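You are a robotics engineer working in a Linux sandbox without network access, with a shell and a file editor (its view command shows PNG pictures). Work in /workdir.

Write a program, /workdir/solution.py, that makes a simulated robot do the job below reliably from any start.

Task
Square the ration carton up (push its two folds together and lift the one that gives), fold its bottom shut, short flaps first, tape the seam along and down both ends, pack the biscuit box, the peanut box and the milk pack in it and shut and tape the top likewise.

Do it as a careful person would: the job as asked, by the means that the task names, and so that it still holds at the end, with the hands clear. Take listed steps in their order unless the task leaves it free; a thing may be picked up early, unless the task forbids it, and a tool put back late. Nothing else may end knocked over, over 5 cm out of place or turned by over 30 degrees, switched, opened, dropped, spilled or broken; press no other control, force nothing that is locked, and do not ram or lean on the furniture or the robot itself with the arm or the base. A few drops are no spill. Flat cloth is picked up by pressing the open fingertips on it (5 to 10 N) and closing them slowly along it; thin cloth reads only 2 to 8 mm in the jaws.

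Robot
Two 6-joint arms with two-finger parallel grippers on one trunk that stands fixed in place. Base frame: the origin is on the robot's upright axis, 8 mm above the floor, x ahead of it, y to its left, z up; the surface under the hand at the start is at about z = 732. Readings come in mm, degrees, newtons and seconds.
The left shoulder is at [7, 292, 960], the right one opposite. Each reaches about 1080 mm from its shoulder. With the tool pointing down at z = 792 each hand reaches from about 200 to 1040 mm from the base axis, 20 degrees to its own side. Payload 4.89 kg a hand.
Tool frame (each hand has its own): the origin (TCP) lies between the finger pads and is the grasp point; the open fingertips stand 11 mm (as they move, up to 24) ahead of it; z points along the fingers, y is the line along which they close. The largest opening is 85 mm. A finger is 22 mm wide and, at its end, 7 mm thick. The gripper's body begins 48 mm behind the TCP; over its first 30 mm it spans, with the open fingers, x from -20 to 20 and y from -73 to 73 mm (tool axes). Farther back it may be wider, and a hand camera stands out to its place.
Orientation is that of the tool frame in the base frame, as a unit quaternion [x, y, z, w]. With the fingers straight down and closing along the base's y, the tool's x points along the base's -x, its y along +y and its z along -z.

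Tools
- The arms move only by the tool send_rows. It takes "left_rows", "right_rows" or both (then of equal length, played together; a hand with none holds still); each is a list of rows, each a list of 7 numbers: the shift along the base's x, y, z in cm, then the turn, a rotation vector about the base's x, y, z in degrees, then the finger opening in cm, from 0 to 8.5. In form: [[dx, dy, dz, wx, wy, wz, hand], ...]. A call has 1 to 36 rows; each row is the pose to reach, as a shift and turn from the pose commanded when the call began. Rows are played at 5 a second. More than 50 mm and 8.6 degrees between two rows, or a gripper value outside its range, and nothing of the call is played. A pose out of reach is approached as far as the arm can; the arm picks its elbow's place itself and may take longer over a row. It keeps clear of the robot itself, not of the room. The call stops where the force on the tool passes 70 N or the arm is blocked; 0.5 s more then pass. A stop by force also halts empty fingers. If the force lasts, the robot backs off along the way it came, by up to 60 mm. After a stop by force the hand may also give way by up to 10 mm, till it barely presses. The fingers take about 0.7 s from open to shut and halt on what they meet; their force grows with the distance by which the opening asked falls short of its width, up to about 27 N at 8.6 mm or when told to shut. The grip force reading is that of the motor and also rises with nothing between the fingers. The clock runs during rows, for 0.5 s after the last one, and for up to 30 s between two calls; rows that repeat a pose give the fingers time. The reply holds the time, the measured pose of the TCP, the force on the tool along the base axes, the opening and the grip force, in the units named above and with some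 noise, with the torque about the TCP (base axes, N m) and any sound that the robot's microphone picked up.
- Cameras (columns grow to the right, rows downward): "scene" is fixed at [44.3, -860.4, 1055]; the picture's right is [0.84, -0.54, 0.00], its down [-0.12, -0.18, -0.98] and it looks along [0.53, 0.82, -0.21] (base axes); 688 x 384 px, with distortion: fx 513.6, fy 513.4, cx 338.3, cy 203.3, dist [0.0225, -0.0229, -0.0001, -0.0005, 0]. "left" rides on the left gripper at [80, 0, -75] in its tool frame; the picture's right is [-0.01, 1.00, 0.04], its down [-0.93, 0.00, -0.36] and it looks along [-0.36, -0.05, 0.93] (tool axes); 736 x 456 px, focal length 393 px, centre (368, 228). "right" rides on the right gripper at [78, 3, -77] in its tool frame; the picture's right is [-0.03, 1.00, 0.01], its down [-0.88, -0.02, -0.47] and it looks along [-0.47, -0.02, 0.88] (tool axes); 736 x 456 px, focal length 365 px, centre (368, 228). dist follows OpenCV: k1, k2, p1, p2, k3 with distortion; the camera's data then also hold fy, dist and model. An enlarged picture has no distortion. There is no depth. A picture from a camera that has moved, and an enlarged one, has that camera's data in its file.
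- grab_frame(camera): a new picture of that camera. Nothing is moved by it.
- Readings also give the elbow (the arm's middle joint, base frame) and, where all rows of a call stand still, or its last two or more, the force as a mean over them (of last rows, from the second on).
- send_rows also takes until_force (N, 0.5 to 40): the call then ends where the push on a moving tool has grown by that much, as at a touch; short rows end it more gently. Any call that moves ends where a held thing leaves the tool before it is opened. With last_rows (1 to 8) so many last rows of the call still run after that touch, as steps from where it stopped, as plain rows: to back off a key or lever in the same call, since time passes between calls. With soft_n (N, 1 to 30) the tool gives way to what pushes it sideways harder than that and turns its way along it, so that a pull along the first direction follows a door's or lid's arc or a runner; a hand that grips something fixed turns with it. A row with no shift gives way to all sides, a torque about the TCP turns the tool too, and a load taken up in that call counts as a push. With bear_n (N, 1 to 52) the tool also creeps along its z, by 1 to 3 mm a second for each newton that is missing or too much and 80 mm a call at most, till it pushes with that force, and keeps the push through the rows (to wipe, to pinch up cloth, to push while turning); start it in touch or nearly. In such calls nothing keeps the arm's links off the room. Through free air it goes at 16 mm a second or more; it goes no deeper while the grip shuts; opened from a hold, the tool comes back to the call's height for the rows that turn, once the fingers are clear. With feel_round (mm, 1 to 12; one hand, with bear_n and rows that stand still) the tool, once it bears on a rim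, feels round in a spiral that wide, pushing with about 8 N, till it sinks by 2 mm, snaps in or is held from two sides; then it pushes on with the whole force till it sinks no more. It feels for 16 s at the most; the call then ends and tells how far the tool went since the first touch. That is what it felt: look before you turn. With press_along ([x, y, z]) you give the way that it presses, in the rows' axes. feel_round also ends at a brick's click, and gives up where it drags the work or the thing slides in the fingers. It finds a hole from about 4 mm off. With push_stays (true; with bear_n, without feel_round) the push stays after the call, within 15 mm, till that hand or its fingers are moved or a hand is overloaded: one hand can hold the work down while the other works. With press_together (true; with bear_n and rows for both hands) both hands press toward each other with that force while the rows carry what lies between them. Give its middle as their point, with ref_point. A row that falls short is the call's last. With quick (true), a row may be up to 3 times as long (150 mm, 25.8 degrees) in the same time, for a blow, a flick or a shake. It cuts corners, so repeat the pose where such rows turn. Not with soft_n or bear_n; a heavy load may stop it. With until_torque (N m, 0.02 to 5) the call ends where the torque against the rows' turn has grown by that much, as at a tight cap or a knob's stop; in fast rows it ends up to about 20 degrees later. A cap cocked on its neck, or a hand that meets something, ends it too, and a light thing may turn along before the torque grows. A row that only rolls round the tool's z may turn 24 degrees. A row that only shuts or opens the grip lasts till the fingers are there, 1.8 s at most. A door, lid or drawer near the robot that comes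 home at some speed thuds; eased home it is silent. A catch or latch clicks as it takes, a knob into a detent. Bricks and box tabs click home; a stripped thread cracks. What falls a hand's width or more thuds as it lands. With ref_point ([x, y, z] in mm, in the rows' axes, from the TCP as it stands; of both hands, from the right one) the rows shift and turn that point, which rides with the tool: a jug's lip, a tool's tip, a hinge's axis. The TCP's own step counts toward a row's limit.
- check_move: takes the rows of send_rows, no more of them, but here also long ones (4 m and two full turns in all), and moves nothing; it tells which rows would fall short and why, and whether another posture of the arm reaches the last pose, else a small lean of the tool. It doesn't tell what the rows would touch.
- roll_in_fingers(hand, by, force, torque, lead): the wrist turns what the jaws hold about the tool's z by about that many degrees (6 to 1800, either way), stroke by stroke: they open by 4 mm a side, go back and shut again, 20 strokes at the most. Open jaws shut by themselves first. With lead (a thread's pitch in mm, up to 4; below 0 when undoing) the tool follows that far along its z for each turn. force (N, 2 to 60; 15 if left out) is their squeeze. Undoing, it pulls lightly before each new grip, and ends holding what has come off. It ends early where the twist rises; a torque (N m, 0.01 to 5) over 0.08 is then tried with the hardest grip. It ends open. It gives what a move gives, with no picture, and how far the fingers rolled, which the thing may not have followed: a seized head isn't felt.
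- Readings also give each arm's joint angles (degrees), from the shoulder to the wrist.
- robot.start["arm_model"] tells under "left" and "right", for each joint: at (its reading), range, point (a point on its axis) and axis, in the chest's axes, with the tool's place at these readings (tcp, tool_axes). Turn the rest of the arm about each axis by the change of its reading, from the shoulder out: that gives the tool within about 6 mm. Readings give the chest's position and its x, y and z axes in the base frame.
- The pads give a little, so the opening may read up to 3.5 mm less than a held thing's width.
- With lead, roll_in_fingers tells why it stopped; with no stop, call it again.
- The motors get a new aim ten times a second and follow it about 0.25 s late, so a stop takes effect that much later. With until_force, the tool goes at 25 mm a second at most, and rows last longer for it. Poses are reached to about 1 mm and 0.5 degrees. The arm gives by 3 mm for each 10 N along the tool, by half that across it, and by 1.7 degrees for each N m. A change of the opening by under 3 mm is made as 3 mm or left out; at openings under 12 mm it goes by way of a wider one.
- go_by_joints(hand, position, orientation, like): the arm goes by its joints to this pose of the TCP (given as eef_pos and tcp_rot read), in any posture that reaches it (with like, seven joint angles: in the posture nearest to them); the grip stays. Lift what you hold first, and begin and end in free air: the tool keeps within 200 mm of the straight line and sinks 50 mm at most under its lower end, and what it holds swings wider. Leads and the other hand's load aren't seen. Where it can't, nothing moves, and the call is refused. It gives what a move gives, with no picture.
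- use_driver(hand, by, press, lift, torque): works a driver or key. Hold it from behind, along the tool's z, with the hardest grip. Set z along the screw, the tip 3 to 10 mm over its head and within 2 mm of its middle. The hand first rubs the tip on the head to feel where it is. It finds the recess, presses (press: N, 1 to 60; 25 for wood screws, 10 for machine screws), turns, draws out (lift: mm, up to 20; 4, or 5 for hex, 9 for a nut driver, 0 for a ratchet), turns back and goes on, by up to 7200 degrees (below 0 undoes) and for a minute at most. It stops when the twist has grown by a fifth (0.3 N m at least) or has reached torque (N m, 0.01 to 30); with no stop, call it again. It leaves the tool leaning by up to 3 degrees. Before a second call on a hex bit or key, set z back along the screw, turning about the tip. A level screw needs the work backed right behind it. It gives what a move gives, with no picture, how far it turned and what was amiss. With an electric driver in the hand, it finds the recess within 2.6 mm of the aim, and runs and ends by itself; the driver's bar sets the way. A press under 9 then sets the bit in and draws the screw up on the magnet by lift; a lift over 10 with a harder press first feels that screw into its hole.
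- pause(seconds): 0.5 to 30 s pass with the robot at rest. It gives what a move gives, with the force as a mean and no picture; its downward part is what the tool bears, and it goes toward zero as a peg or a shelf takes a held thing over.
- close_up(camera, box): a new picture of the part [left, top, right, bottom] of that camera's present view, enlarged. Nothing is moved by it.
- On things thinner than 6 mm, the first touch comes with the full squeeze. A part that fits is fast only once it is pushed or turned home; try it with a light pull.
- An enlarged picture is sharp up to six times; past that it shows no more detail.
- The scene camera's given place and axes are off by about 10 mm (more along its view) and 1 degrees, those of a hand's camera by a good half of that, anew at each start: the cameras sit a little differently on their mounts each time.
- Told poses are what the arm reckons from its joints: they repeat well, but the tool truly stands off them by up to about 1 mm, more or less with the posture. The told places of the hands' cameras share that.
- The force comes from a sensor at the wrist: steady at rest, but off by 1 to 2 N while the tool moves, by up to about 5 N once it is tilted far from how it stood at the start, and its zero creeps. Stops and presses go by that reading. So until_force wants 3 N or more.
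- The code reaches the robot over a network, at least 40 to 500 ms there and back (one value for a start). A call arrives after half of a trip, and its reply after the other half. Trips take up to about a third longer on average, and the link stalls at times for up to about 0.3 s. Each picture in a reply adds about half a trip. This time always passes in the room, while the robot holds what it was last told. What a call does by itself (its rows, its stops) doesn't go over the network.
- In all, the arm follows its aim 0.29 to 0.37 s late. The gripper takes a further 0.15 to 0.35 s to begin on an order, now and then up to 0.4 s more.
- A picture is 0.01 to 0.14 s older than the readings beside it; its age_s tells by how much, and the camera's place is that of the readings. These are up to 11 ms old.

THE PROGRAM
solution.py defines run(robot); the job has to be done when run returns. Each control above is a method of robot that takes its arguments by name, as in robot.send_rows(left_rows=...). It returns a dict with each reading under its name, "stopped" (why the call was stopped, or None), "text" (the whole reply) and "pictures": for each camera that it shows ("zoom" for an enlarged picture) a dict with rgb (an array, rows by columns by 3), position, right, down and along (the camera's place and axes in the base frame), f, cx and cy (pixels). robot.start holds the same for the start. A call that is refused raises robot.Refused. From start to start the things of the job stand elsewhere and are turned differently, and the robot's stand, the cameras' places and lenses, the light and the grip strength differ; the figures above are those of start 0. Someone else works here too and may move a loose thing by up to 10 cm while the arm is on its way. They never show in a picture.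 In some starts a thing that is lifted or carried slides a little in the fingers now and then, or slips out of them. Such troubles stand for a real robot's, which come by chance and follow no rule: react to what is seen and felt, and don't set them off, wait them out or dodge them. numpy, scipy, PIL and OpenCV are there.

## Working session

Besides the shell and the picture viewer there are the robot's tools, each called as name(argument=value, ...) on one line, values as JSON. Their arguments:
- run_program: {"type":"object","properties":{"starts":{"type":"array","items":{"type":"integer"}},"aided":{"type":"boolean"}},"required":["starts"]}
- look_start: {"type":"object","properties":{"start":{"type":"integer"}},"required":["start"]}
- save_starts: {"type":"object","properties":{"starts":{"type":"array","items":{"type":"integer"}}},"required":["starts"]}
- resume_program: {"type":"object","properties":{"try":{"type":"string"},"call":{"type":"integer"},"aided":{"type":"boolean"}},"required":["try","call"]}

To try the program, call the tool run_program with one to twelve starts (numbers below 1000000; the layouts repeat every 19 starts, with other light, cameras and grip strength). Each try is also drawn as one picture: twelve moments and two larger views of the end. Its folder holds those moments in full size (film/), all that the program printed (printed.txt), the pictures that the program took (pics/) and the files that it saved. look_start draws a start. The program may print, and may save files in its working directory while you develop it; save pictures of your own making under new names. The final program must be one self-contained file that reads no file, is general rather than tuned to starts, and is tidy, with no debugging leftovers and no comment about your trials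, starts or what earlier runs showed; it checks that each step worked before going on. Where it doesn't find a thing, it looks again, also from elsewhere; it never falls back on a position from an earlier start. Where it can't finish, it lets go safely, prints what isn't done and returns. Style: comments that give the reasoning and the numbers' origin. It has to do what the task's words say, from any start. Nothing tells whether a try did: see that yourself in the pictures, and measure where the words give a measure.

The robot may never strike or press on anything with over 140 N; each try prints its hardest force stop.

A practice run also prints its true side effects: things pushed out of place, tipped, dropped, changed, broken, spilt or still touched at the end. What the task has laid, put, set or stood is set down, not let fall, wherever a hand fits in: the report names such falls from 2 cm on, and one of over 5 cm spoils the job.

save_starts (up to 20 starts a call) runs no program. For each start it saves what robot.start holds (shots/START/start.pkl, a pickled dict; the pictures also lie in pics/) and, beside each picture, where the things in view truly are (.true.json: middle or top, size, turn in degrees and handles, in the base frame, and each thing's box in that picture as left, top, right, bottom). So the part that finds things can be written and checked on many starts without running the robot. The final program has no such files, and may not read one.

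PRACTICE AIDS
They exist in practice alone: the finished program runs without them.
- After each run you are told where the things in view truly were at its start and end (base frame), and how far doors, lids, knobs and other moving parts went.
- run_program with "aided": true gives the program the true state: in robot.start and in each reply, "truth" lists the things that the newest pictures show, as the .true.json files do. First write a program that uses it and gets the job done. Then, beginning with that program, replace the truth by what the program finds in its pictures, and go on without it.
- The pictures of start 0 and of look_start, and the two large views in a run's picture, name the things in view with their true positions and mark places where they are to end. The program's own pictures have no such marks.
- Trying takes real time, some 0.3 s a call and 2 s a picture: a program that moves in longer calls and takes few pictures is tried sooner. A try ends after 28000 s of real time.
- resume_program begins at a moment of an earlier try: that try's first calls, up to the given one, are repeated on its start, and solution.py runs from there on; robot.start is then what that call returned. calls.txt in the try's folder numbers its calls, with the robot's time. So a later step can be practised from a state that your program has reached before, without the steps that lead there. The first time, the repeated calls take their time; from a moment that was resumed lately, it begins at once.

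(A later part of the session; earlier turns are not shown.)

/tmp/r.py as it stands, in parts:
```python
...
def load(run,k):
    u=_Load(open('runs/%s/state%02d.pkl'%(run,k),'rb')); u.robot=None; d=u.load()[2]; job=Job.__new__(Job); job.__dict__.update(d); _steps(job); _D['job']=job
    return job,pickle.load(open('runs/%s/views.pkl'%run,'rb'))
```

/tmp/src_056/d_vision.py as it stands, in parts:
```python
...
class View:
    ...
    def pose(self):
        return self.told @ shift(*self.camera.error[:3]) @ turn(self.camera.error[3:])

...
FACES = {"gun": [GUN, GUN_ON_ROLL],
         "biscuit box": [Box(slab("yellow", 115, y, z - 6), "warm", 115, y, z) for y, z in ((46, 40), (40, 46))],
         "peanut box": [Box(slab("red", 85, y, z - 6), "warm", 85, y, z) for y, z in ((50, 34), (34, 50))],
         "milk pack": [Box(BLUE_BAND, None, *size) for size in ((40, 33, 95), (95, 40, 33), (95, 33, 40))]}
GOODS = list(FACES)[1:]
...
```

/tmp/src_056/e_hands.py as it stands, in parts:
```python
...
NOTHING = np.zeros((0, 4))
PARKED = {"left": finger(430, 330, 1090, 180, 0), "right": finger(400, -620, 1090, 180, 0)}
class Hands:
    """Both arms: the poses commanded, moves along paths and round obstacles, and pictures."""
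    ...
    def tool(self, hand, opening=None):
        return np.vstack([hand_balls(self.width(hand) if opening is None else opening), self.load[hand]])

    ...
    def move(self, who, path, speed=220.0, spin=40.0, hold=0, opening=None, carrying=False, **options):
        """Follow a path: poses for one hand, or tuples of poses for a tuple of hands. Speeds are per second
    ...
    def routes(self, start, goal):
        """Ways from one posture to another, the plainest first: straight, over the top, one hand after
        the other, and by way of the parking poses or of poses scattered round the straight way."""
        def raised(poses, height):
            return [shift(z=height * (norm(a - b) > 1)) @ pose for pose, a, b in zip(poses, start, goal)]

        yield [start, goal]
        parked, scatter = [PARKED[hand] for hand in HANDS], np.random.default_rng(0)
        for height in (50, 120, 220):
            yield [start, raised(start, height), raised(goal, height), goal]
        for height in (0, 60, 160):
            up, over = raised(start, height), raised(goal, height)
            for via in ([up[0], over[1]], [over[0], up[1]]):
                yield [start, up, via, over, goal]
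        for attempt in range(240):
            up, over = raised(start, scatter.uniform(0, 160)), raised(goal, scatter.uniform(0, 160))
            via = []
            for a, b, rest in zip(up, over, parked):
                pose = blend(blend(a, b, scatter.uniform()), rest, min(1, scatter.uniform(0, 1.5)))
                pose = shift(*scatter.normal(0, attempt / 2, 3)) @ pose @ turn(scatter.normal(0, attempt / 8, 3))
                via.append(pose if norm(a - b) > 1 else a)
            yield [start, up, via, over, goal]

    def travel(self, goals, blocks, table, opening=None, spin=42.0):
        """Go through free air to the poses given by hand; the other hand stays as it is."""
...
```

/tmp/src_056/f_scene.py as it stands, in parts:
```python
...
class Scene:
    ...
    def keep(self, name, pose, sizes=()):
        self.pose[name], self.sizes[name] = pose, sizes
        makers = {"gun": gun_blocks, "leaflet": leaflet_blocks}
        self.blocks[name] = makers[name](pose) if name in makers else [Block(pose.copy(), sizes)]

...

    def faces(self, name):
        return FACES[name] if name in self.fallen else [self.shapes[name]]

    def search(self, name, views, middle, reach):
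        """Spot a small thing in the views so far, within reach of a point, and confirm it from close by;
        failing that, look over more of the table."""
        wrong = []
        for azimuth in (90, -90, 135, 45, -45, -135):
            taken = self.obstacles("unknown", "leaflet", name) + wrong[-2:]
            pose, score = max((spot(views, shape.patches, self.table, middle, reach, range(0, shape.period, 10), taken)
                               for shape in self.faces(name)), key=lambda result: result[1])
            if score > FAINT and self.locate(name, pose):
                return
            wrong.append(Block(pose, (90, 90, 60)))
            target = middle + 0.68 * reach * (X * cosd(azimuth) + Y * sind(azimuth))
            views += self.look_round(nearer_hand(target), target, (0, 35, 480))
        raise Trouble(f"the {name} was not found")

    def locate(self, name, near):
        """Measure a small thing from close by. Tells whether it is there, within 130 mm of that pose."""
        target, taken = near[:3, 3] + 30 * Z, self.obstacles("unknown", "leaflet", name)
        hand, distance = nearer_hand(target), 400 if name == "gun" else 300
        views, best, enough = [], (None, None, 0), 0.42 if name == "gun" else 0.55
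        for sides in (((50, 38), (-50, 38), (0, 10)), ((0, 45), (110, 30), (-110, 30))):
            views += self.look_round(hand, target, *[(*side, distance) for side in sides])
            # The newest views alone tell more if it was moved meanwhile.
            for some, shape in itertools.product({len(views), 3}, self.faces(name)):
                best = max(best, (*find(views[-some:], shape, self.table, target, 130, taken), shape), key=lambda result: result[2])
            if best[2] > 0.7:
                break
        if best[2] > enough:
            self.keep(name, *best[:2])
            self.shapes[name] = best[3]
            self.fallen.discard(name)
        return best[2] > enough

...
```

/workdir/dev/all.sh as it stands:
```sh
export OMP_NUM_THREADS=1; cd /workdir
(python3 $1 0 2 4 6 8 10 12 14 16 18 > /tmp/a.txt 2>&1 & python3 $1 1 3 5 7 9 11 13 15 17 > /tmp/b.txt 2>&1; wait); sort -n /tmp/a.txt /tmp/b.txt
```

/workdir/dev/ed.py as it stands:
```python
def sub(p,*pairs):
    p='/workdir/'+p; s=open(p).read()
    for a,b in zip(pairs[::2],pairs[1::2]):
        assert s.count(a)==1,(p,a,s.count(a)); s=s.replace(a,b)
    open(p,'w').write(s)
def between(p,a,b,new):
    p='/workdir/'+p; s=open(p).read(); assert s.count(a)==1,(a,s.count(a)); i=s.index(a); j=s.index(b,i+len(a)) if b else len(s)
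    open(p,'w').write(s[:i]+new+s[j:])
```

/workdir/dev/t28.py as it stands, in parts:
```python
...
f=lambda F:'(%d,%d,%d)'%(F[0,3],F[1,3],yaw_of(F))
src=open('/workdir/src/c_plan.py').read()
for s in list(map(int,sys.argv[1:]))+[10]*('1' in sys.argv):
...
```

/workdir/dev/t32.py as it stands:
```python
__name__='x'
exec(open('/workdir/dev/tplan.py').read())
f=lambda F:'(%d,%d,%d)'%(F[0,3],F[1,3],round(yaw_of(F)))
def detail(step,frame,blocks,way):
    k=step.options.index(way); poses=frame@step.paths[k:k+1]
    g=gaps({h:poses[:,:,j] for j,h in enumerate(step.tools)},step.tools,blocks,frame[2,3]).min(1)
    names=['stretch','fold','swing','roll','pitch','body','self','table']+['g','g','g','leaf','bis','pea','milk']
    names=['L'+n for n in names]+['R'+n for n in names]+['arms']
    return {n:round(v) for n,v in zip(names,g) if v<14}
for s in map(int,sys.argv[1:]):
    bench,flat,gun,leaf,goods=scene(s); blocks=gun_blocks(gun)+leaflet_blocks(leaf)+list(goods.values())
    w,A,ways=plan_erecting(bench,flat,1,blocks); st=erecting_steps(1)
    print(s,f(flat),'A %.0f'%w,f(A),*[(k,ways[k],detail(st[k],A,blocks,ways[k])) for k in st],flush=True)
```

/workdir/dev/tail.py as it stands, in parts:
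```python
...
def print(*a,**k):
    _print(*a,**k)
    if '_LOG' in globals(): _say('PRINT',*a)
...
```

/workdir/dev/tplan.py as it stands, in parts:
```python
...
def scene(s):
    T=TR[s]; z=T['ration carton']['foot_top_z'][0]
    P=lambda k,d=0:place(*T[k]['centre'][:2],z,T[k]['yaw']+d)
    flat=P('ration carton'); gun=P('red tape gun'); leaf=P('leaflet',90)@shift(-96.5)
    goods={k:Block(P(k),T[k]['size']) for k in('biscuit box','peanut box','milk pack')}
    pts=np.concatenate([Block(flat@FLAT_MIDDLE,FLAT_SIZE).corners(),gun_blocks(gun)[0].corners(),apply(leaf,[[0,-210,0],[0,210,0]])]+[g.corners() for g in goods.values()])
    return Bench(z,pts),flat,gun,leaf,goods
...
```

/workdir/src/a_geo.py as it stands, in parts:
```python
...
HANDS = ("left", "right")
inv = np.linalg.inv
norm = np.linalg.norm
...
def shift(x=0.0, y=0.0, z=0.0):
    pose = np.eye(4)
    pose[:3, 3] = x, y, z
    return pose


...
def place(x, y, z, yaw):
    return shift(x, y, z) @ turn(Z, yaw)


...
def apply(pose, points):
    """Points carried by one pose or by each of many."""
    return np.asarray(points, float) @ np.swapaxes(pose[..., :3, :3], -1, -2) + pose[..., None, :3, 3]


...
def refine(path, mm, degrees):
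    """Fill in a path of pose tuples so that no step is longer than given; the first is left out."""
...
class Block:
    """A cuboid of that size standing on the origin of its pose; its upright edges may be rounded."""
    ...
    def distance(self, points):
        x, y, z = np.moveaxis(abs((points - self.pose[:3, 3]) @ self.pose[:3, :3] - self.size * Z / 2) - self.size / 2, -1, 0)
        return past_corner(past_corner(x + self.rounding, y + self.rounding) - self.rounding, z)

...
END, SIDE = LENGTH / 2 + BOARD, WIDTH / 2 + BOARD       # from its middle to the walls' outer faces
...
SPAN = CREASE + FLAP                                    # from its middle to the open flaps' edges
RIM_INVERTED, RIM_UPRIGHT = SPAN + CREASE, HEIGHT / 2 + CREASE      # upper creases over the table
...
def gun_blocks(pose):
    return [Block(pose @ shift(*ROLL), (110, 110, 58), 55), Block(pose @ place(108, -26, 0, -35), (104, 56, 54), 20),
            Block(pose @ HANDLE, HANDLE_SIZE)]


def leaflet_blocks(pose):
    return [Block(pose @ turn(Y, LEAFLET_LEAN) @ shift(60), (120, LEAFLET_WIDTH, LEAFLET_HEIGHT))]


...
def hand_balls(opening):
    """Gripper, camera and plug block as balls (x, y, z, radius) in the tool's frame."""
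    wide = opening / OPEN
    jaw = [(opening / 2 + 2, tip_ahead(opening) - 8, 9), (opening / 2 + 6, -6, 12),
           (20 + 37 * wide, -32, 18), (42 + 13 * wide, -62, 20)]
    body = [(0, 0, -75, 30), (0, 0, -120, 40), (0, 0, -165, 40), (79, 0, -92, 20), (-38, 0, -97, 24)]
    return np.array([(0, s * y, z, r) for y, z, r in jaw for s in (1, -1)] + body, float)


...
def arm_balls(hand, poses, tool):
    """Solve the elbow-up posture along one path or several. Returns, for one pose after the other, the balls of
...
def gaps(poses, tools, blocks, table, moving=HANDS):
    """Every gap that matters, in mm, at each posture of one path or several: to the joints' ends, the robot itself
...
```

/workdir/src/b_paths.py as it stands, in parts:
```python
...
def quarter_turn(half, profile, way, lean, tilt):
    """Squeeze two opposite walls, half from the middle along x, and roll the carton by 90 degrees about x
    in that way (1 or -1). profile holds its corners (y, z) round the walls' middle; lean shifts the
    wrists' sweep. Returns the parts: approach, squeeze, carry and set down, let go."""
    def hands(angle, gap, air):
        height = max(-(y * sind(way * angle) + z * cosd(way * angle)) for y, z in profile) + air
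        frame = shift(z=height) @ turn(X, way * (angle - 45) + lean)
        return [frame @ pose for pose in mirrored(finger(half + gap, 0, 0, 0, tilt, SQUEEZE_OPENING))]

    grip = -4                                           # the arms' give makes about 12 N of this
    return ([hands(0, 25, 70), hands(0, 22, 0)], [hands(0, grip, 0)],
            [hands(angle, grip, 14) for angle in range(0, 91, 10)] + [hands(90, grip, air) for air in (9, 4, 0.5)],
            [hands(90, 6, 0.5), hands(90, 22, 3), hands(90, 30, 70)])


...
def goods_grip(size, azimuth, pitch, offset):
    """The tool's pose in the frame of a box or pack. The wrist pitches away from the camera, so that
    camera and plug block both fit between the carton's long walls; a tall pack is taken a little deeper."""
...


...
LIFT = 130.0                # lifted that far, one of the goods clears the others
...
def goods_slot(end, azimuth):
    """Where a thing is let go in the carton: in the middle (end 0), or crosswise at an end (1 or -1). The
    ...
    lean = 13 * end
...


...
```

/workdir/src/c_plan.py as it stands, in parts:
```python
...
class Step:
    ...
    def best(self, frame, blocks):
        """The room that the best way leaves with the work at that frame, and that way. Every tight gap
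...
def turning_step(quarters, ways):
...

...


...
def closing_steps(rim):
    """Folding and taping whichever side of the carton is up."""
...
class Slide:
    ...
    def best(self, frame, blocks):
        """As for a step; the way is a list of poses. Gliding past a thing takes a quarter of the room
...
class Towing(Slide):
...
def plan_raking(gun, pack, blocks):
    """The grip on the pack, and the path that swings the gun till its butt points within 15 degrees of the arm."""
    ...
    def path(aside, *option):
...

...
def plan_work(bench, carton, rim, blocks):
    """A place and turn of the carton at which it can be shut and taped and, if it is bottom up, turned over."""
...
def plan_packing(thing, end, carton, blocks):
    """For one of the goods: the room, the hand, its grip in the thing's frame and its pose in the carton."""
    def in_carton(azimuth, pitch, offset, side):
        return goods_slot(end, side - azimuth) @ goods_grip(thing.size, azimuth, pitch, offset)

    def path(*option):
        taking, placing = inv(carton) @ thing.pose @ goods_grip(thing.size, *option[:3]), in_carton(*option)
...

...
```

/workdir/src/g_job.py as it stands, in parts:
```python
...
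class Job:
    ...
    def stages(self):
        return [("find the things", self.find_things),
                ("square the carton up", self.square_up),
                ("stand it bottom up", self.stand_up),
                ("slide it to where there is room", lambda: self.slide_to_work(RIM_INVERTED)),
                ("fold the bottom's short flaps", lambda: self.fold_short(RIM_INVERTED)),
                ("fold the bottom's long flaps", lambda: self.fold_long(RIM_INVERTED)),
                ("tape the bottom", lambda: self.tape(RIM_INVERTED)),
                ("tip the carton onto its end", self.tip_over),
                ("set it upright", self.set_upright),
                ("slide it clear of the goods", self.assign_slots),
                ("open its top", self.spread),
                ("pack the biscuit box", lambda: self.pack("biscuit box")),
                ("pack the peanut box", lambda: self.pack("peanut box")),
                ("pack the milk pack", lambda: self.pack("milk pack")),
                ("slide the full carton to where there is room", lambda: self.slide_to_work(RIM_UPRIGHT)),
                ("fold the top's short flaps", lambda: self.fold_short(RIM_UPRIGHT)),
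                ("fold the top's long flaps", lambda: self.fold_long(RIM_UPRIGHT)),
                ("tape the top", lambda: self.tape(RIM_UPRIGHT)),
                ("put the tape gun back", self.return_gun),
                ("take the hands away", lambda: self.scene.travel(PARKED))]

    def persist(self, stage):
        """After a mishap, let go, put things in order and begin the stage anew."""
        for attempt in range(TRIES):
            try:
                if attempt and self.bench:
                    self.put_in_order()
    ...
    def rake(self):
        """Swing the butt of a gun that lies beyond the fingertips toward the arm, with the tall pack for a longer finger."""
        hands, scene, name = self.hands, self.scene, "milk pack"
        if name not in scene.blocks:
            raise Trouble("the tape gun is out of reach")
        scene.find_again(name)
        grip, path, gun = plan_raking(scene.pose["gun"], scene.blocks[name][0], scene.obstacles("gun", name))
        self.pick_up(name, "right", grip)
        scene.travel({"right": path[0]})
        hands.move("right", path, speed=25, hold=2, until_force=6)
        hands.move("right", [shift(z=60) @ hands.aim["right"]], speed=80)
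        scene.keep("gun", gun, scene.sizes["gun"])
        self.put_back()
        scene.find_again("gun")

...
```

run_program(starts=[10,86,29], aided=true)

```text
start 10: the program ran to its end; ended at 1344 s after 626 calls; force stops 0; side effects: none; picture: runs/059_start10/film.png
truly, at the start (base frame, mm): ration carton middle [795.0, -145.0, 751.0], turned -55.0 degrees; biscuit box middle [776.0, 142.0, 770.0], turned -137.0 degrees; ration carton inside top [754.0, -174.0, 823.0], turned -55.0 degrees; peanut box middle [643.0, 93.0, 767.0], turned 66.0 degrees; milk pack middle [814.0, 63.0, 798.0], turned -16.0 degrees; ration carton left bottom flap middle [703.0, -167.0, 758.0], turned to 0.0 degrees (shut 90.0, open 0.0); ration carton front bottom flap middle [720.0, -198.0, 751.0], turned to 0.0 degrees (shut 90.0, open 0.0); ration carton back bottom flap middle [800.0, -312.0, 760.0], turned to 0.0 degrees (shut 90.0, open 0.0); ration carton left wall middle [775.0, -117.0, 758.0], turned to 2.0 degrees (shut 90.0, open 0.0); ration carton right bottom flap middle [824.0, -339.0, 754.0], turned to -0.0 degrees (shut 90.0, open 0.0); ration carton back wall middle [875.0, -260.0, 760.0], turned to 178.0 degrees (shut 90.0, open 0.0); ration carton right wall middle [895.0, -289.0, 754.0], turned to 2.0 degrees (shut 90.0, open 0.0); ration carton left top flap middle [846.0, -66.0, 758.0], turned to 0.0 degrees (shut 90.0, open 0.0); ration carton front top flap middle [870.0, -93.0, 751.0], turned to 0.0 degrees (shut 90.0, open 0.0); ration carton back top flap middle [950.0, -207.0, 760.0], turned to 0.0 degrees (shut 90.0, open 0.0); ration carton right top flap middle [967.0, -238.0, 754.0], turned to -0.0 degrees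 (shut 90.0, open 0.0)
truly, at the end (base frame, mm): ration carton middle [720.0, -71.0, 807.0], turned 158.0 degrees
truly, parts that move: ration carton left bottom flap turns from 90 (shut) to 0 (open) degrees: 0 at the start, 0 to 145.4 on the way, 89.7 at the end; ration carton front bottom flap turns from 90 (shut) to 0 (open) degrees: 0 at the start, -1.5 to 90.3 on the way, 90 at the end; ration carton back bottom flap turns from 90 (shut) to 0 (open) degrees: 0 at the start, -1.5 to 90.3 on the way, 90 at the end; ration carton left wall turns from 90 (shut) to 0 (open) degrees: 2 at the start, 2 to 135 on the way, 87.8 at the end; ration carton right bottom flap turns from 90 (shut) to 0 (open) degrees: -0 at the start, -0 to 147 on the way, 89.7 at the end; ration carton back wall turns from 90 (shut) to 0 (open) degrees: 178 at the start, 45 to 178 on the way, 92.2 at the end; ration carton right wall turns from 90 (shut) to 0 (open) degrees: 2 at the start, 2 to 135 on the way, 87.8 at the end; ration carton left top flap turns from 90 (shut) to 0 (open) degrees: 0 at the start, 0 to 146.6 on the way, 90 at the end
Letting go, because there is no free way for the arms.
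Letting go, because there is no free way for the arms.
real 1254

start 86: the program ran to its end; ended at 1449 s after 865 calls; force stops 0; side effects: none; picture: runs/059_start86/film.png
truly, at the start (base frame, mm): ration carton middle [795.0, -145.0, 751.0], turned -55.0 degrees; biscuit box middle [776.0, 143.0, 770.0], turned -137.0 degrees; ration carton inside top [754.0, -174.0, 823.0], turned -55.0 degrees; peanut box middle [642.0, 93.0, 767.0], turned 67.0 degrees; milk pack middle [814.0, 64.0, 798.0], turned -16.0 degrees; ration carton back bottom flap middle [800.0, -312.0, 760.0], turned to 0.0 degrees (shut 90.0, open 0.0); ration carton front bottom flap middle [720.0, -197.0, 751.0], turned to 0.0 degrees (shut 90.0, open 0.0); ration carton left bottom flap middle [703.0, -166.0, 758.0], turned to 0.0 degrees (shut 90.0, open 0.0); ration carton right bottom flap middle [824.0, -338.0, 754.0], turned to -0.0 degrees (shut 90.0, open 0.0); ration carton back wall middle [875.0, -260.0, 760.0], turned to 178.0 degrees (shut 90.0, open 0.0); ration carton left wall middle [775.0, -116.0, 758.0], turned to 2.0 degrees (shut 90.0, open 0.0); ration carton right wall middle [896.0, -288.0, 754.0], turned to 2.0 degrees (shut 90.0, open 0.0)
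truly, at the end (base frame, mm): ration carton middle [804.0, -186.0, 807.0], turned -169.0 degrees; milk pack middle [846.0, 123.0, 766.0], turned -28.0 degrees
truly, parts that move: ration carton back bottom flap turns from 90 (shut) to 0 (open) degrees: 0 at the start, -1.5 to 90.3 on the way, 90.2 at the end; ration carton front bottom flap turns from 90 (shut) to 0 (open) degrees: 0 at the start, -1.5 to 90.4 on the way, 90.2 at the end; ration carton left bottom flap turns from 90 (shut) to 0 (open) degrees: 0 at the start, 0 to 147.5 on the way, 89.9 at the end; ration carton right bottom flap turns from 90 (shut) to 0 (open) degrees: -0 at the start, -0 to 143.2 on the way, 89.9 at the end; ration carton back wall turns from 90 (shut) to 0 (open) degrees: 178 at the start, 45.3 to 178 on the way, 92.3 at the end; ration carton left wall turns from 90 (shut) to 0 (open) degrees: 2 at the start, 2 to 134.7 on the way, 87.7 at the end; ration carton right wall turns from 90 (shut) to 0 (open) degrees: 2 at the start, 2 to 134.7 on the way, 87.7 at the end; ration carton left top flap turns from 90 (shut) to 0 (open) degrees: 0 at the start, 0 to 0 on the way, 0 at the end
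Letting go, because there is no free way for the arms.
Letting go, because the milk pack has moved.
Letting go, because the milk pack was not found.
Letting go, because the milk pack was not found.
Letting go, because the milk pack was not found.
Not done: pack the milk pack; slide the full carton to where there is room; fold the top's short flaps; fold the top's long flaps; tape the top; put the tape gun back; take the hands away
real 1321

start 29: the program ran to its end; ended at 1403 s after 722 calls; force stops 0; side effects: none; picture: runs/059_start29/film.png
truly, at the start (base frame, mm): ration carton middle [795.0, -145.0, 751.0], turned -55.0 degrees; biscuit box middle [776.0, 143.0, 770.0], turned -137.0 degrees; ration carton inside top [754.0, -174.0, 823.0], turned -55.0 degrees; peanut box middle [642.0, 93.0, 767.0], turned 67.0 degrees; milk pack middle [814.0, 64.0, 798.0], turned -16.0 degrees; ration carton left bottom flap middle [703.0, -166.0, 758.0], turned to 0.0 degrees (shut 90.0, open 0.0); ration carton front bottom flap middle [720.0, -197.0, 751.0], turned to 0.0 degrees (shut 90.0, open 0.0); ration carton back bottom flap middle [800.0, -312.0, 760.0], turned to 0.0 degrees (shut 90.0, open 0.0); ration carton left wall middle [775.0, -116.0, 758.0], turned to 2.0 degrees (shut 90.0, open 0.0); ration carton back wall middle [875.0, -260.0, 760.0], turned to 178.0 degrees (shut 90.0, open 0.0)
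truly, at the end (base frame, mm): ration carton middle [846.0, -230.0, 807.0], turned -171.0 degrees; biscuit box middle [780.0, -169.0, 777.0], turned -81.0 degrees; ration carton inside top [835.0, -159.0, 757.0], turned -171.0 degrees; peanut box middle [884.0, -150.0, 774.0], turned 100.0 degrees; milk pack middle [838.0, 105.0, 766.0], turned -21.0 degrees
truly, parts that move: ration carton left bottom flap turns from 90 (shut) to 0 (open) degrees: 0 at the start, 0 to 145.5 on the way, 89.9 at the end; ration carton front bottom flap turns from 90 (shut) to 0 (open) degrees: 0 at the start, -0.4 to 90.3 on the way, 90.2 at the end; ration carton back bottom flap turns from 90 (shut) to 0 (open) degrees: 0 at the start, -1 to 90.3 on the way, 90.2 at the end; ration carton left wall turns from 90 (shut) to 0 (open) degrees: 2 at the start, 2 to 135 on the way, 87.3 at the end; ration carton back wall turns from 90 (shut) to 0 (open) degrees: 178 at the start, 45 to 178 on the way, 92.7 at the end; ration carton left top flap turns from 90 (shut) to 0 (open) degrees: 0 at the start, 0 to 0 on the way, 0 at the end; ration carton front top flap turns from 90 (shut) to 0 (open) degrees: 0 at the start, -88.5 to 1.3 on the way, -51.8 at the end; ration carton back top flap turns from 90 (shut) to 0 (open) degrees: 0 at the start, -87.2 to 2.4 on the way, -50.9 at the end
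Letting go, because the milk pack was not gripped.
Letting go, because the milk pack has moved.
Letting go, because the milk pack was not gripped.
Letting go, because the milk pack was not gripped.
Not done: pack the milk pack; slide the full carton to where there is room; fold the top's short flaps; fold the top's long flaps; tape the top; put the tape gun back; take the hands away
real 1222
```

```bash
cd /workdir; for r in 059_start29 059_start86 059_start10; do grep -E "STAGE|MOVED|PRINT|plan |# way" runs/$r/log.txt | sed 's/array//g; s/  */ /g' | cut -c1-110 | awk '{printf "%s; ", $0}' | cut -c1-2600; echo; echo; done
```

```text
0 # STAGE 0 find the things; 69 # STAGE 1 square the carton up; 69 # plan A 7 (731.6 -117.6 751.2 -70.0); 83 # way square (0,) 21; 100 # STAGE 2 stand it bottom up; 100 # way stand (20, 28) 3; 112 # STAGE 3 slide it to where there is room; 186 = MOVED red tape gun (([1196., -316., 778.]), 14.0, 0) -> (([ 920., -342., 778.]), 13.0, 0); 192 # plan B -1 (756.0 -72.0 749.7 165.0); 204 # STAGE 4 fold the bottom's short flaps; 204 # way short (1, 28, -10) 0; 215 # STAGE 5 fold the bottom's long flaps; 215 # way long (24,) 35; 226 # STAGE 6 tape the bottom; 241 # way tape start (80, 0, 28, 86) 35; 265 # way tape end (-40, 35, 26) 35; 290 # STAGE 7 tip the carton onto its end; 290 # way over (-1, 24, 33) -9; 302 # STAGE 8 set it upright; 302 # way upright (-1, 24, 33) -5; 316 = MOVED milk pack (([814., 63., 798.]), -15.0, 0) -> (([838., 105., 766.]), -21.0, 90); 317 # STAGE 9 slide it clear of the goods; 317 # plan C 18 (788.1 -110.6 749.7 -165.9); 317 # plan C 18 (788.1 -110.6 749.7 -165.9); 329 # STAGE 10 open its top; 329 # way spread (20,) 34; 340 # STAGE 11 pack the biscuit box; 349 # fit locate/find_again/plan (776.4 142.6 749.7 43.6) [116.5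 47. 39.8] 0.92 from ; 349 # plan pick -1 left; 365 = MOVED biscuit box (([776., 143., 770.]), -136.0, 0) -> (([ 738., -128., 777.]), -78.0, 0); 366 # STAGE 12 pack the peanut box; 375 # fit locate/find_again/plan (642.7 93.2 749.7 66.6) [85.7 50.1 33.6] 0.94 from ; 375 # plan pick 35 right; 391 = MOVED peanut box (([642., 93., 767.]), 67.0, 0) -> (([ 841., -106., 774.]), 102.0, 0); 392 # STAGE 13 pack the milk pack; 401 # fit locate/find_again/plan (822.7 57.4 749.7 27.5) [41.4 31.5 98.4] 0.37 from ; 410 # fit locate/find_again/plan (835.8 103.2 749.7 77.9) [37. 34.7 90. ] 0.47 from ; 410 # fit locate/find_again/plan (834.4 42.8 749.7 -160.3) [39.8 34.2 99. ] 0.40 from ; 480 # plan pick 35 left; 509 # PRINT Letting go, because the milk pack was not gripped.; 525 # fit locate/find_again/plan (809.1 86.7 749.7 21.8) [42.1 32.9 89.2] 0.46 from ; 534 # fit locate/find_again/plan (842.3 97.3 749.7 69.5) [ 43.4 33. 100.7] 0.55 from ; 534 # fit locate/find_again/plan (801.3 92.7 749.7 2.4) [40.6 32.1 99.8] 0.39 from ; 579 # plan pick 23 left; 600 # PRINT Letting go, because the milk pack has moved.; 616 # fit locate/find_again/plan (822.1 76.0 749.7 99.7) [39.2 32.1 93.9] 0.44 from ; 625 # fit locate/find_again/plan (804.2 72.1 749.7 160.6) [41. 31.8 92.7] 0.43 from ; 625 # fit locate/find_again/plan (819.8 71.7 749.7 112.4) [41.4 29.9 89.3] 0.46 from ; 649 # plan pick -9 left; 649 # plan C 34 (830.6 -157.1 749.7 -168.4); 660


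0 # STAGE 0 find the things; 79 # STAGE 1 square the carton up; 79 # plan A 7 (730.5 -117.6 751.8 -70.0); 93 # way square (0,) 20; 110 # STAGE 2 stand it bottom up; 110 # way stand (20, 28) 3; 123 # STAGE 3 slide it to where there is room; 154 # PRINT Letting go, because there is no free way for the arms.; 229 = MOVED red tape gun (([1197., -316., 778.]), 13.0, 0) -> (([ 919., -343., 778.]), 12.0, 0); 235 # plan B -1 (756.0 -72.0 749.4 165.0); 247 # STAGE 4 fold the bottom's short flaps; 247 # way short (1, 28, -10) 1; 258 # STAGE 5 fold the bottom's long flaps; 258 # way long (24,) 35; 269 # STAGE 6 tape the bottom; 284 # way tape start (80, 0, 28, 86) 35; 308 # way tape end (-40, 35, 26) 35; 333 # STAGE 7 tip the carton onto its end; 333 # way over (-1, 24, 33) -4; 346 # STAGE 8 set it upright; 346 # way upright (-1, 24, 33) -9; 359 = MOVED milk pack (([815., 62., 798.]), -15.0, 0) -> (([846., 123., 766.]), -28.0, 90); 360 # STAGE 9 slide it clear of the goods; 360 # plan C 15 (786.7 -109.0 749.4 -166.9); 360 # plan C 15 (786.7 -109.0 749.4 -166.9); 372 # STAGE 10 open its top; 372 # way spread (20,) 34; 383 # STAGE 11 pack the biscuit box; 392 # fit locate/find_again/plan (773.7 145.5 749.4 47.2) [115.8 46.3 40.2] 0.91 from ; 392 # plan pick 1 left; 408 = MOVED biscuit box (([773., 146., 770.]), -133.0, 0) -> (([ 736., -127., 777.]), -79.0, 0); 409 # STAGE 12 pack the peanut box; 418 # fit locate/find_again/plan (642.6 92.6 749.4 66.8) [85.3 49.6 33.7] 0.97 from ; 418 # plan pick 35 right; 434 = MOVED peanut box (([642., 93., 767.]), 67.0, 0) -> (([ 840., -107., 774.]), 102.0, 0); 435 # STAGE 13 pack the milk pack; 444 # fit locate/find_again/plan (860.8 67.2 749.4 153.2) [43.2 32.8 99.7] 0.44 from ; 453 # fit locate/find_again/plan (847.8 121.1 749.4 55.4) [37.7 32.4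 98.4] 0.46 from ; 453 # fit locate/find_again/plan (869.2 76.3 749.4 148.7) [40.7 32.5 88.2] 0.38 from ; 477 # plan pick 34 left; 499 # PRINT Letting go, because the milk pack has moved.; 515 # fit locate/find_again/plan (816.8 112.5 749.4 62.1) [38.1 33.3 86.7] 0.46 from ; 525 # fit locate/find_again/plan (839.9 80.8 749.4 62.9) [ 42.5 33.9 102.8] 0.53 from ; 525 # fit locate/find_again/plan (817.0 114.7 749.4 60.6) [41.9 32.4 87.1] 0.41 from ; 621 # PRINT Letting go, because the milk pack was not found.; 636 # fit locate/find_again/plan (816.5 108.4 749.4 153.5) [33.6 31. 82.3] 0.54 from ; 646 # fit locate/find_again/plan (814.5 110.0 749.4 135.7) [36.5 33.7 89.9] 0.51 from ; 646 # fit locate/find_again/plan (814.0 110.5 749.4 135.4) [37.1 33.3 89.8] 0.40 from ; 742 # PRINT Letting go,


0 # STAGE 0 find the things; 69 # STAGE 1 square the carton up; 69 # plan A 7 (729.4 -117.6 749.6 -70.0); 83 # way square (0,) 19; 100 # STAGE 2 stand it bottom up; 100 # way stand (20, 28) 5; 112 # STAGE 3 slide it to where there is room; 143 # PRINT Letting go, because there is no free way for the arms.; 187 # PRINT Letting go, because there is no free way for the arms.; 245 = MOVED red tape gun (([1199., -321., 778.]), 69.0, 0) -> (([1184., -309., 778.]), 18.0, 0); 262 = MOVED red tape gun (([1184., -309., 778.]), 18.0, 0) -> (([ 941., -324., 778.]), 3.0, 0); 268 # plan B -3 (744.0 -84.0 748.7 165.0); 280 # STAGE 4 fold the bottom's short flaps; 280 # way short (1, 28, -10) -1; 291 # STAGE 5 fold the bottom's long flaps; 291 # way long (24,) 35; 302 # STAGE 6 tape the bottom; 317 # way tape start (80, 0, 28, 86) 35; 341 # way tape end (-40, 35, 26) 35; 368 # STAGE 7 tip the carton onto its end; 368 # way over (-1, 24, 33) -3; 380 # STAGE 8 set it upright; 380 # way upright (-1, 24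, 33) -4; 394 # STAGE 9 slide it clear of the goods; 394 # plan C 2 stay; 394 # plan C 17 (775.9 -123.8 748.7 164.0); 406 # STAGE 10 open its top; 406 # way spread (20,) 34; 417 # STAGE 11 pack the biscuit box; 426 # fit locate/find_again/plan (775.8 141.2 748.7 43.3) [115.2 46.2 40.9] 0.95 from ; 426 # plan pick 3 left; 442 = MOVED biscuit box (([776., 142., 770.]), -137.0, 0) -> (([ 825., -145., 777.]), -109.0, 0); 443 # STAGE 12 pack the peanut box; 452 # fit locate/find_again/plan (641.5 92.2 748.7 66.5) [85. 49.6 34.6] 0.96 from ; 452 # plan pick 35 right; 468 = MOVED peanut box (([643., 93., 767.]), 66.0, 0) -> (([ 725., -111., 774.]), 72.0, 0); 469 # STAGE 13 pack the milk pack; 478 # fit locate/find_again/plan (812.8 65.0 748.7 163.8) [41. 32.5 98.9] 0.95 from ; 478 # plan pick -4 left; 494 = MOVED milk pack (([814., 66., 798.]), -16.0, 0) -> (([ 775., -128., 802.]), -19.0, 0); 495 # STAGE 14 slide the full carton to where there is room; 495 # plan B 17 (744.0 0.0 748.7 160.0); 506 = MOVED biscuit box (([ 825., -145., 777.]), -109.0, 0) -> (([793., -24., 777.]), -113.0, 0); 506 = MOVED peanut box (([ 725., -111., 774.]), 72.0, 0) -> (([695., 17., 774.]), 68.0, 0); 506 = MOVED milk pack (([ 775., -128., 802.]), -19.0, 0) -> (([743., -3., 802.]), -22.0, 0); 507 # STAGE 15 fold the top's short flaps; 507 # way short (1, 28, -10) 21; 518 # STAGE 16 fold the top's long flaps; 518 # way long (24,) 35; 530 # STAGE 17 tape the top; 545 # way tape start (80, 0, 28, 86) 35; 569 # way tape end (-40, 35, 26) 35; 597 # STAGE 18 put the tape gun back; 617 = MOVED red tape gun (([ 9
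```

```bash
cd /workdir && cat > dev/t35.py <<'E'
import sys; L=sys.argv[1:]; sys.argv=sys.argv[:1]
exec(open('/workdir/dev/t32.py').read())
for s in map(int,L):
    bench,flat,gun,leaf,goods=scene(s); blocks=gun_blocks(gun)+leaflet_blocks(leaf)+list(goods.values())
    B=pickle.load(open('/workdir/dev/B%d.pkl'%s,'rb'))[1]
    st=closing_steps(RIM_INVERTED); st['over']=turning_step((0,1),(1,-1))
    print(s,f(B),*[(k,d) for k in st if (d:=detail(st[k],B,blocks,st[k].best(B,blocks)[1]))],[list(map(int,g.size)) for g in goods.values()])
E
bash dev/all.sh dev/t35.py; grep -n "FACES\b" src/d_vision.py; sed -n '/^def goods_shape/,/^FACES/p' src/d_vision.py | head -40; sed -n '/^def goods_slot/,/^def /p' src/b_paths.py
```

```text
0 (432,-96,170) ('tape end', {'Rbody': 8}) ('over', {'Lbis': 12, 'Lmilk': 12}) [[118, 47, 41], [88, 52, 35], [39, 31, 91]]
1 (720,-144,170) [[114, 46, 40], [84, 50, 34], [38, 31, 95]]
2 (648,-120,-160) [[110, 44, 38], [81, 48, 32], [40, 32, 91]]
3 (528,-72,170) [[110, 44, 38], [81, 48, 32], [39, 31, 92]]
4 (624,-168,160) [[121, 48, 42], [90, 53, 36], [39, 31, 96]]
5 (708,-132,175) ('short', {'arms': 11}) [[124, 50, 43], [92, 54, 37], [42, 34, 96]]
6 (720,-192,170) ('tape end', {'Rfold': 8}) ('short', {'arms': 9}) [[117, 47, 41], [86, 51, 35], [39, 31, 88]]
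7 (624,-192,-150) ('short', {'Lstretch': 7}) [[117, 47, 41], [87, 51, 35], [38, 31, 102]]
8 (492,-324,-145) ('tape end', {'Rself': 10}) ('short', {'Lstretch': 0}) ('over', {'Lswing': 8, 'Rroll': 2, 'Rleaf': 6}) [[109, 44, 38], [81, 47, 32], [42, 34, 102]]
9 (672,-156,165) ('over', {'Lmilk': 14}) [[108, 43, 38], [80, 47, 32], [43, 35, 100]]
10 (756,-72,165) ('short', {'Rstretch': 13, 'arms': -1}) ('over', {'Lstretch': 13, 'Lmilk': -1}) [[116, 46, 40], [86, 50, 34], [42, 34, 97]]
11 (504,-96,160) [[115, 46, 40], [85, 50, 34], [38, 31, 97]]
12 (504,-144,160) [[122, 49, 42], [90, 53, 36], [37, 30, 97]]
13 (552,-24,170) [[107, 43, 37], [79, 47, 32], [39, 31, 100]]
14 (504,-96,160) ('over', {'Rfold': 13}) [[120, 48, 42], [89, 52, 36], [38, 30, 95]]
15 (648,-96,170) [[106, 43, 37], [79, 46, 31], [43, 34, 101]]
16 (504,-72,170) [[111, 44, 39], [82, 48, 33], [43, 35, 92]]
17 (432,-84,170) ('over', {'Lmilk': 10}) [[124, 50, 43], [92, 54, 37], [38, 30, 90]]
18 (648,-120,160) [[117, 47, 41], [86, 51, 35], [40, 32, 95]]
203:FACES = {"gun": [GUN, GUN_ON_ROLL],
207:GOODS = list(FACES)[1:]
def goods_slot(end, azimuth):
    """Where a thing is let go in the carton: in the middle (end 0), or crosswise at an end (1 or -1). The
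    knuckles keep the tool 70 mm from an end wall, so there it leans inward and the box is set down on an edge."""
    lean = 13 * end
    return shift(55 * end, 0, BOARD + abs(end) * (SHORT_DROP + 5)) @ turn(Y, -lean) @ turn(Z, azimuth)


def top_of(rim):
```

```bash
cd /workdir && cat > dev/t36.py <<'E'
import sys; sys.argv=sys.argv[:1]
exec(open('/workdir/dev/t32.py').read())
bench,flat,gun,leaf,goods=scene(10); gun=place(919,-342,749,13); blocks=gun_blocks(gun)+leaflet_blocks(leaf)+list(goods.values())
B=place(756,-72,749,165); st=turning_step((0,1),(1,-1)); k=st.options.index((-1,24,33)); P=B@st.paths[k]
b,r,_=arm_balls('left',P[:,0],hand_balls(70)); d=goods['milk pack'].distance(b)-r; print(d.min(1).round(),d.argmin(1))
A=place(735,-120,749,-68)
for name,bl in(('no milk',blocks[:-1]),):
    t=time.time(); w,B,ways=plan_work(bench,A,RIM_INVERTED,bl); S=closing_steps(RIM_INVERTED); S['over']=st
    print(name,w,f(B),*[(k,d) for k in S if (d:=detail(S[k],B,bl+[Block(shift(3000),(1,1,1))],S[k].best(B,bl)[1]))],time.time()-t)
E
python3 dev/t36.py; sed -n 185,210p src/d_vision.py; W=170 dev/lg.sh 059_start10 3 3 | awk '$1>=134 && $1<=146 || $1>=222 && $1<=246' | grep -v " = W" | cut -c1-200
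```

```text
[59. 15. 47. 78. 68. 31.  4. 61. 43. 15. 38. 50. 30. 10. -1. 12.] [31 29 31 29 28 32 30 28 29 29 31 29 30 36 36 28]
no milk 3.7448688618033366 (744,-72,160) ('short', {'arms': 8}) ('over', {'Lstretch': 12, 'Lbis': 13, 'Rtable': 4}) 20.564746618270874
TUBE = Shape(slab("card", 2 * END, 2 * SPAN, 10) + slab("card", 2 * END, 2 * SPAN, 2 * SIDE - 5), tube_solids, 360, (89,), (10,))
GUN = Shape([("red", *ROLL, 53, 50, 50, 1), ("warm", *ROLL, 53, 84, 84, 0.5), ("red", *HANDLE[:2, 3], 34, 110, 18, 1)]
            + [("red", ROLL[0] + 48 * cosd(a), ROLL[1] + 48 * sind(a), 53, 12, 12, -0.1) for a in range(-120, 121, 60)]
            + [("red", -95, HANDLE[1, 3] + side, 34, 90, 10, -0.3) for side in (-28, 28)],
            lambda: [("warm", drum(ROLL_RADIUS, 4, ROLL_TOP)), ("red", drum(HUB_RADIUS, ROLL_TOP, ROLL_TOP)),
                     ("red", cuboid(HANDLE_SIZE, HANDLE))], 360)
# On its roll the gun is tipped a little by the hub's knob, and the steel plate hides half the roll and the handle's root.
PLATE = np.array([(-40, -33, 0), (-40, 22, 0), (61, 24, 0), (147, -44, 0), (142, -54, 0), (41, -48, 0)])
GUN_ON_ROLL = Shape([("red", -98, 18, 34, 100, 18, 1), ("warm", 44, -46, 48, 60, 24, 1), ("warm", 10, 8, 56, 80, 36, -0.5)]
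                    + [("red", -98, 18 + side, 34, 90, 10, -0.3) for side in (-28, 28)],
                    lambda: [(colour, apply(ON_ROLL @ shift(-1.5, 0, 2) @ turn(Y, 3), corners)) for colour, corners in (
                        GUN.solids()[0], ("red", cuboid((105, *HANDLE_SIZE[1:]), HANDLE @ shift(-11))), (None, PLATE))], 360)
# The leaflet bears two rows of four brown drawings on white.
LEAFLET = Shape([("warm", up * sind(LEAFLET_LEAN), y, up * cosd(LEAFLET_LEAN), 24, 60, weight)
                 for y in (-158, -55, 48, 151) for up, weight in ((14, -0.6), (68, 1), (138, -1), (210, 1), (280, -0.4))], None, 360)
# The ways in which each small thing can lie: as it is put out, then as it may come to rest after a fall.
# The milk pack is as pale as the table but for its blue band, so it is fitted to edges of any colour.
BLUE_BAND = [("blue", 0, 0, z, 34, 34, 1) for z in (8, 26)] + [("blue", 0, 0, 26, 130, 130, -2)]
FACES = {"gun": [GUN, GUN_ON_ROLL],
         "biscuit box": [Box(slab("yellow", 115, y, z - 6), "warm", 115, y, z) for y, z in ((46, 40), (40, 46))],
         "peanut box": [Box(slab("red", 85, y, z - 6), "warm", 85, y, z) for y, z in ((50, 34), (34, 50))],
         "milk pack": [Box(BLUE_BAND, None, *size) for size in ((40, 33, 95), (95, 40, 33), (95, 33, 40))]}
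GOODS = list(FACES)[1:]


def outline_marks(view, solids, reach):
137 # spot find/locate/find_again (812.6 74.7 748.7 30.0) 0.26
137 # fit locate/find_again/rake (812.5 63.7 748.7 164.5) [41.  32.9 98.8] 0.89 from 
140 # fit still_there/hover/take (815.5 62.0 748.7 163.9) [41.2 33.3 99.5] 0.95 from (812.5 63.7 748.7 164.5)
140 # spot find/still_there/hover (704.5 -44.3 748.7 0.0) 0.00
140 # fit still_there/hover/take (704.5 -44.3 748.7 0.0) [40 33 95] 0.00 from 
140 # still milk pack hover/take/pick_up 0.95
141 t240 take/pick_up/rake L(0.0 0.2 -0.1) R(0.4 0.8 -0.2) g0,0 w 49.2 48.8  
142 t242 grip/take/pick_up L(-0.1 0.5 -0.2) R(-0.3 0.7 -0.4) g0,13 w 49.2 32.0  
143 t245 pick_up/rake/ready_gun L(-0.1 0.5 -0.2) R(-0.1 1.1 -2.5) g0,13 w 49.2 32.0  
143 # PRINT Letting go, because there is no free way for the arms.
144 t249 let_go/persist L(-0.1 0.3 -0.3) R(0.6 1.0 -2.5) g0,13 w 49.2 32.0  ['right hand out of reach, approached as far as the arm can: row 7 (row 7: joint 3 at its end 
225 # spot find/locate/find_again (824.8 52.3 748.7 30.0) 0.26
225 # fit locate/find_again/rake (812.6 65.3 748.7 164.7) [40.7 33.  98.8] 0.95 from 
228 # fit still_there/hover/take (811.6 65.1 748.7 164.6) [39.6 33.  97.2] 0.91 from (812.6 65.3 748.7 164.7)
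228 # spot find/still_there/hover (704.6 -42.7 748.7 0.0) 0.00
228 # fit still_there/hover/take (704.6 -42.7 748.7 0.0) [40 33 95] 0.00 from 
228 # still milk pack hover/take/pick_up 0.91
229 t409 take/pick_up/rake L(0.1 0.4 -0.3) R(-0.1 0.7 0.1) g0,0 w 49.2 48.8  
230 t412 grip/take/pick_up L(0.0 0.4 -0.1) R(-0.4 0.9 0.6) g0,14 w 49.2 32.0  
231 t414 pick_up/rake/ready_gun L(0.2 0.3 -0.3) R(-0.2 0.9 -2.6) g0,13 w 49.2 32.0  
234 t428 rake/ready_gun/slide_to_work L(-0.3 0.2 -0.7) R(0.3 1.7 -2.5) g0,13 w 49.2 32.0  
235 t431 rake/ready_gun/slide_to_work L(-0.3 0.4 -0.7) R(1.3 0.9 -2.4) g0,14 w 49.2 32.0  
236 t433 rake/ready_gun/slide_to_work L(-0.2 0.4 -0.6) R(0.4 1.3 -2.7) g0,14 w 49.2 32.0  
239 t444 put_back/rake/ready_gun L(0.1 0.1 -0.7) R(0.6 0.1 -1.4) g0,13 w 49.2 32.0  
240 t447 touch/put_back/rake L(0.0 0.1 -0.5) R(0.3 0.7 -0.3) g0,14 w 49.2 32.0  ['stopped in row 12 (right hand): touch']
241 t449 grip/release/put_back L(0.1 0.0 -0.4) R(-0.3 0.4 0.1) g0,0 w 49.2 50.4  
242 t451 put_back/rake/ready_gun L(-0.1 0.2 -0.4) R(0.3 0.8 -0.8) g0,0 w 49.2 50.4  
245 = MOVED red tape gun (array([1199., -321.,  778.]), 69.0, 0) -> (array([1184., -309.,  778.]), 18.0, 0)
```

```bash
cd /workdir && python3 - <<'E'
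import sys; sys.path.insert(0,'dev')
from ed import *
sub('src/b_paths.py','[hands(90, 6, 0.5), hands(90, 22, 3), hands(90, 30, 70)])','[hands(90, 6, 0.5), hands(90, 10, 3), hands(90, 22, 70)])')
sub('src/a_geo.py','''(20 + 37 * wide, -32, 18), (42 + 13 * wide, -62, 20)]''','''(20 + 37 * wide, -32, 18), (30 * wide, -42, 18), (42 + 13 * wide, -62, 20)]''')
sub('src/g_job.py','''        scene.travel({"right": path[0]})
        hands.move("right", path, speed=25, hold=2, until_force=6)
        hands.move("right", [shift(z=60) @ hands.aim["right"]], speed=80)
        scene.keep("gun", gun, scene.sizes["gun"])
''','''        scene.travel(PARKED)
        scene.travel({"right": path[0]})
        hands.move("right", path, speed=25, hold=2, until_force=6)
        hands.move("right", [shift(z=60) @ hands.aim["right"]], speed=80)
        scene.keep("gun", gun, scene.sizes["gun"])
        scene.travel(PARKED)
''')
E
cat > dev/t37.py <<'E'
__name__='x'
exec(open('/workdir/dev/tplan.py').read()); exec(open('/workdir/src/d_vision.py').read()); exec(open('/workdir/src/e_hands.py').read())
bench,flat,gun,leaf,goods=scene(10); rng=np.random.default_rng(1)
for k in range(10):
    A=place(735+rng.normal()*4,-120+rng.normal()*4,749,-68+rng.normal()*2); m0=goods['milk pack']; m=Block(shift(*rng.normal(0,2,2))@m0.pose,m0.size)
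    bl=leaflet_blocks(leaf)+list(goods.values())[:2]+[Block(A,(2*END,2*SIDE,2*SPAN))]
    g,p,gun2=plan_raking(gun,m,bl)
    H=Hands.__new__(Hands); H.width=lambda h:32; H.can_follow=lambda r:True; H.pose=lambda h:H.aim[h]
    balls=np.array([(x*40/3,0,25,32) for x in(-1,0,1)]); H.load={'left':NOTHING,'right':np.c_[apply(inv(g),balls[:,:3]),balls[:,3]]}
    H.move=lambda who,path,**k:print(len(path),end=' ')
    up=shift(z=LIFT)@m.pose@g
    for a,b,G in((up,p[0],gun),(up,PARKED['right'],gun),(PARKED['right'],p[0],gun),(shift(z=60)@p[-1],PARKED['right'],gun2),(PARKED['right'],up,gun2),(shift(z=60)@p[-1],up,gun2)):
        H.aim={'left':PARKED['left'],'right':a}
        try: H.travel({'right':b},bl+gun_blocks(G),749)
        except OutOfReach: print('X',end=' ')
    print()
E
python3 dev/t37.py
```

```text
X X 1 1 4 X 
X X 1 1 4 X 
X X 1 1 4 X 
X X 1 1 4 X 
X X 1 1 4 X 
X X 1 1 4 X 
X X 1 1 4 X 
X X 1 1 4 X 
X X 1 1 4 X 
X X 1 1 4 X 
```

```bash
cd /workdir && cat >> dev/t37.py <<'E'
names=['stretch','fold','swing','roll','pitch','body','self','table','leaf','bis','pea','carton','g','g','g','arms']
tools={h:H.tool(h,32) for h in HANDS}
def show(route):
    P=np.array(refine([[PARKED['left'],r] for r in route],20,6)); g=gaps(dict(zip(HANDS,np.swapaxes(P,0,1))),tools,bl+gun_blocks(gun),749,('right',))
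    for n,row in zip(names,g):
        if row.min()<20: print(n,row[:22].round().astype(int))
    print()
show([up,PARKED['right']]); show([up,shift(-60,-30,120)@up,PARKED['right']]); show([up,shift(-100,0,60)@up,PARKED['right']])
E
sed -i 's/range(10)/range(1)/' dev/t37.py; python3 dev/t37.py
```

```text
X X 1 1 4 X 
carton [   4   -7  -19  -35  -45  -59  -75  -90 -100  -93  -77  -61  -44  -30
  -16   -1   13   28   42   57   71   86]

carton [19 20 13  7  0 -6 -3 -9 -9 -9 -8 -8 -7 -7 -6 -6 -5  0 11 23 35 48]

carton [ 13  16  19  18  22  28  15   2 -11 -24 -37 -50 -56 -45 -31 -16  -1  13
  27  39  52  65]
```

```bash
cd /workdir && python3 - <<'E'
import sys; sys.path.insert(0,'dev')
from ed import *
sub('src/e_hands.py','''        def raised(poses, height):
            return [shift(z=height * (norm(a - b) > 1)) @ pose for pose, a, b in zip(poses, start, goal)]
''','''        def raised(poses, height, back=0.0):        # an outstretched arm has to draw back to rise
            return [shift(-back, 0, height) @ pose if norm(a - b) > 1 else pose for pose, a, b in zip(poses, start, goal)]
''','''        for attempt in range(240):
            up, over = raised(start, scatter.uniform(0, 160)), raised(goal, scatter.uniform(0, 160))
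''','''        for attempt in range(360):
            up, over = (raised(end, *scatter.uniform(0, (180, 150 * (attempt % 2)))) for end in (start, goal))
''')
E
sed -i 's/range(1)/range(8)/; /^names=/,$d' dev/t37.py; time python3 dev/t37.py
```

```text
4 4 1 1 4 4 
4 4 1 1 4 4 
4 4 1 1 4 4 
4 4 1 1 4 4 
4 4 1 1 4 4 
4 4 1 1 4 4 
4 4 1 1 4 4 
4 4 1 1 4 4 
real	0m13.371s
user	0m13.162s
sys	0m0.401s
```

```bash
cd /workdir && python3 - <<'E'
import sys; sys.path.insert(0,'dev')
from ed import *
sub('src/g_job.py','''        scene.travel(PARKED)
        scene.travel({"right": path[0]})
''','''        scene.travel({"right": path[0]})
''','''        scene.keep("gun", gun, scene.sizes["gun"])
        scene.travel(PARKED)
''','''        scene.keep("gun", gun, scene.sizes["gun"])
''')
sub('src/c_plan.py','''    def in_carton(azimuth, pitch, offset, side):
        return goods_slot(end, side - azimuth) @ goods_grip(thing.size, azimuth, pitch, offset)
''','''    def in_carton(azimuth, pitch, offset, side):
        across = not end and thing.size[2] < 60     # a pack that has fallen over is laid across the two boxes
        return place(0, 0, 40 * across, 90 * across) @ goods_slot(end, side - azimuth) @ goods_grip(thing.size, azimuth, pitch, offset)
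''')
sub('src/f_scene.py','''    def faces(self, name):
        return FACES[name] if name in self.fallen else [self.shapes[name]]
''','''    def faces(self, name, doubt):
        """The ways a thing may lie. One of the goods that does not show at once may have been tipped over."""
        return FACES[name] if name in self.fallen or doubt and name in GOODS else [self.shapes[name]]
''','for shape in self.faces(name)), key','for shape in self.faces(name, wrong)), key',
'itertools.product({len(views), 3}, self.faces(name))','itertools.product({len(views), 3}, self.faces(name, len(views) > 3))')
E
dev/mk.sh resume 059_start29 13 14; grep "STAGE 13" runs/059_start86/log.txt
```

```text
392 # STAGE 13 pack the milk pack
435 # STAGE 13 pack the milk pack
```

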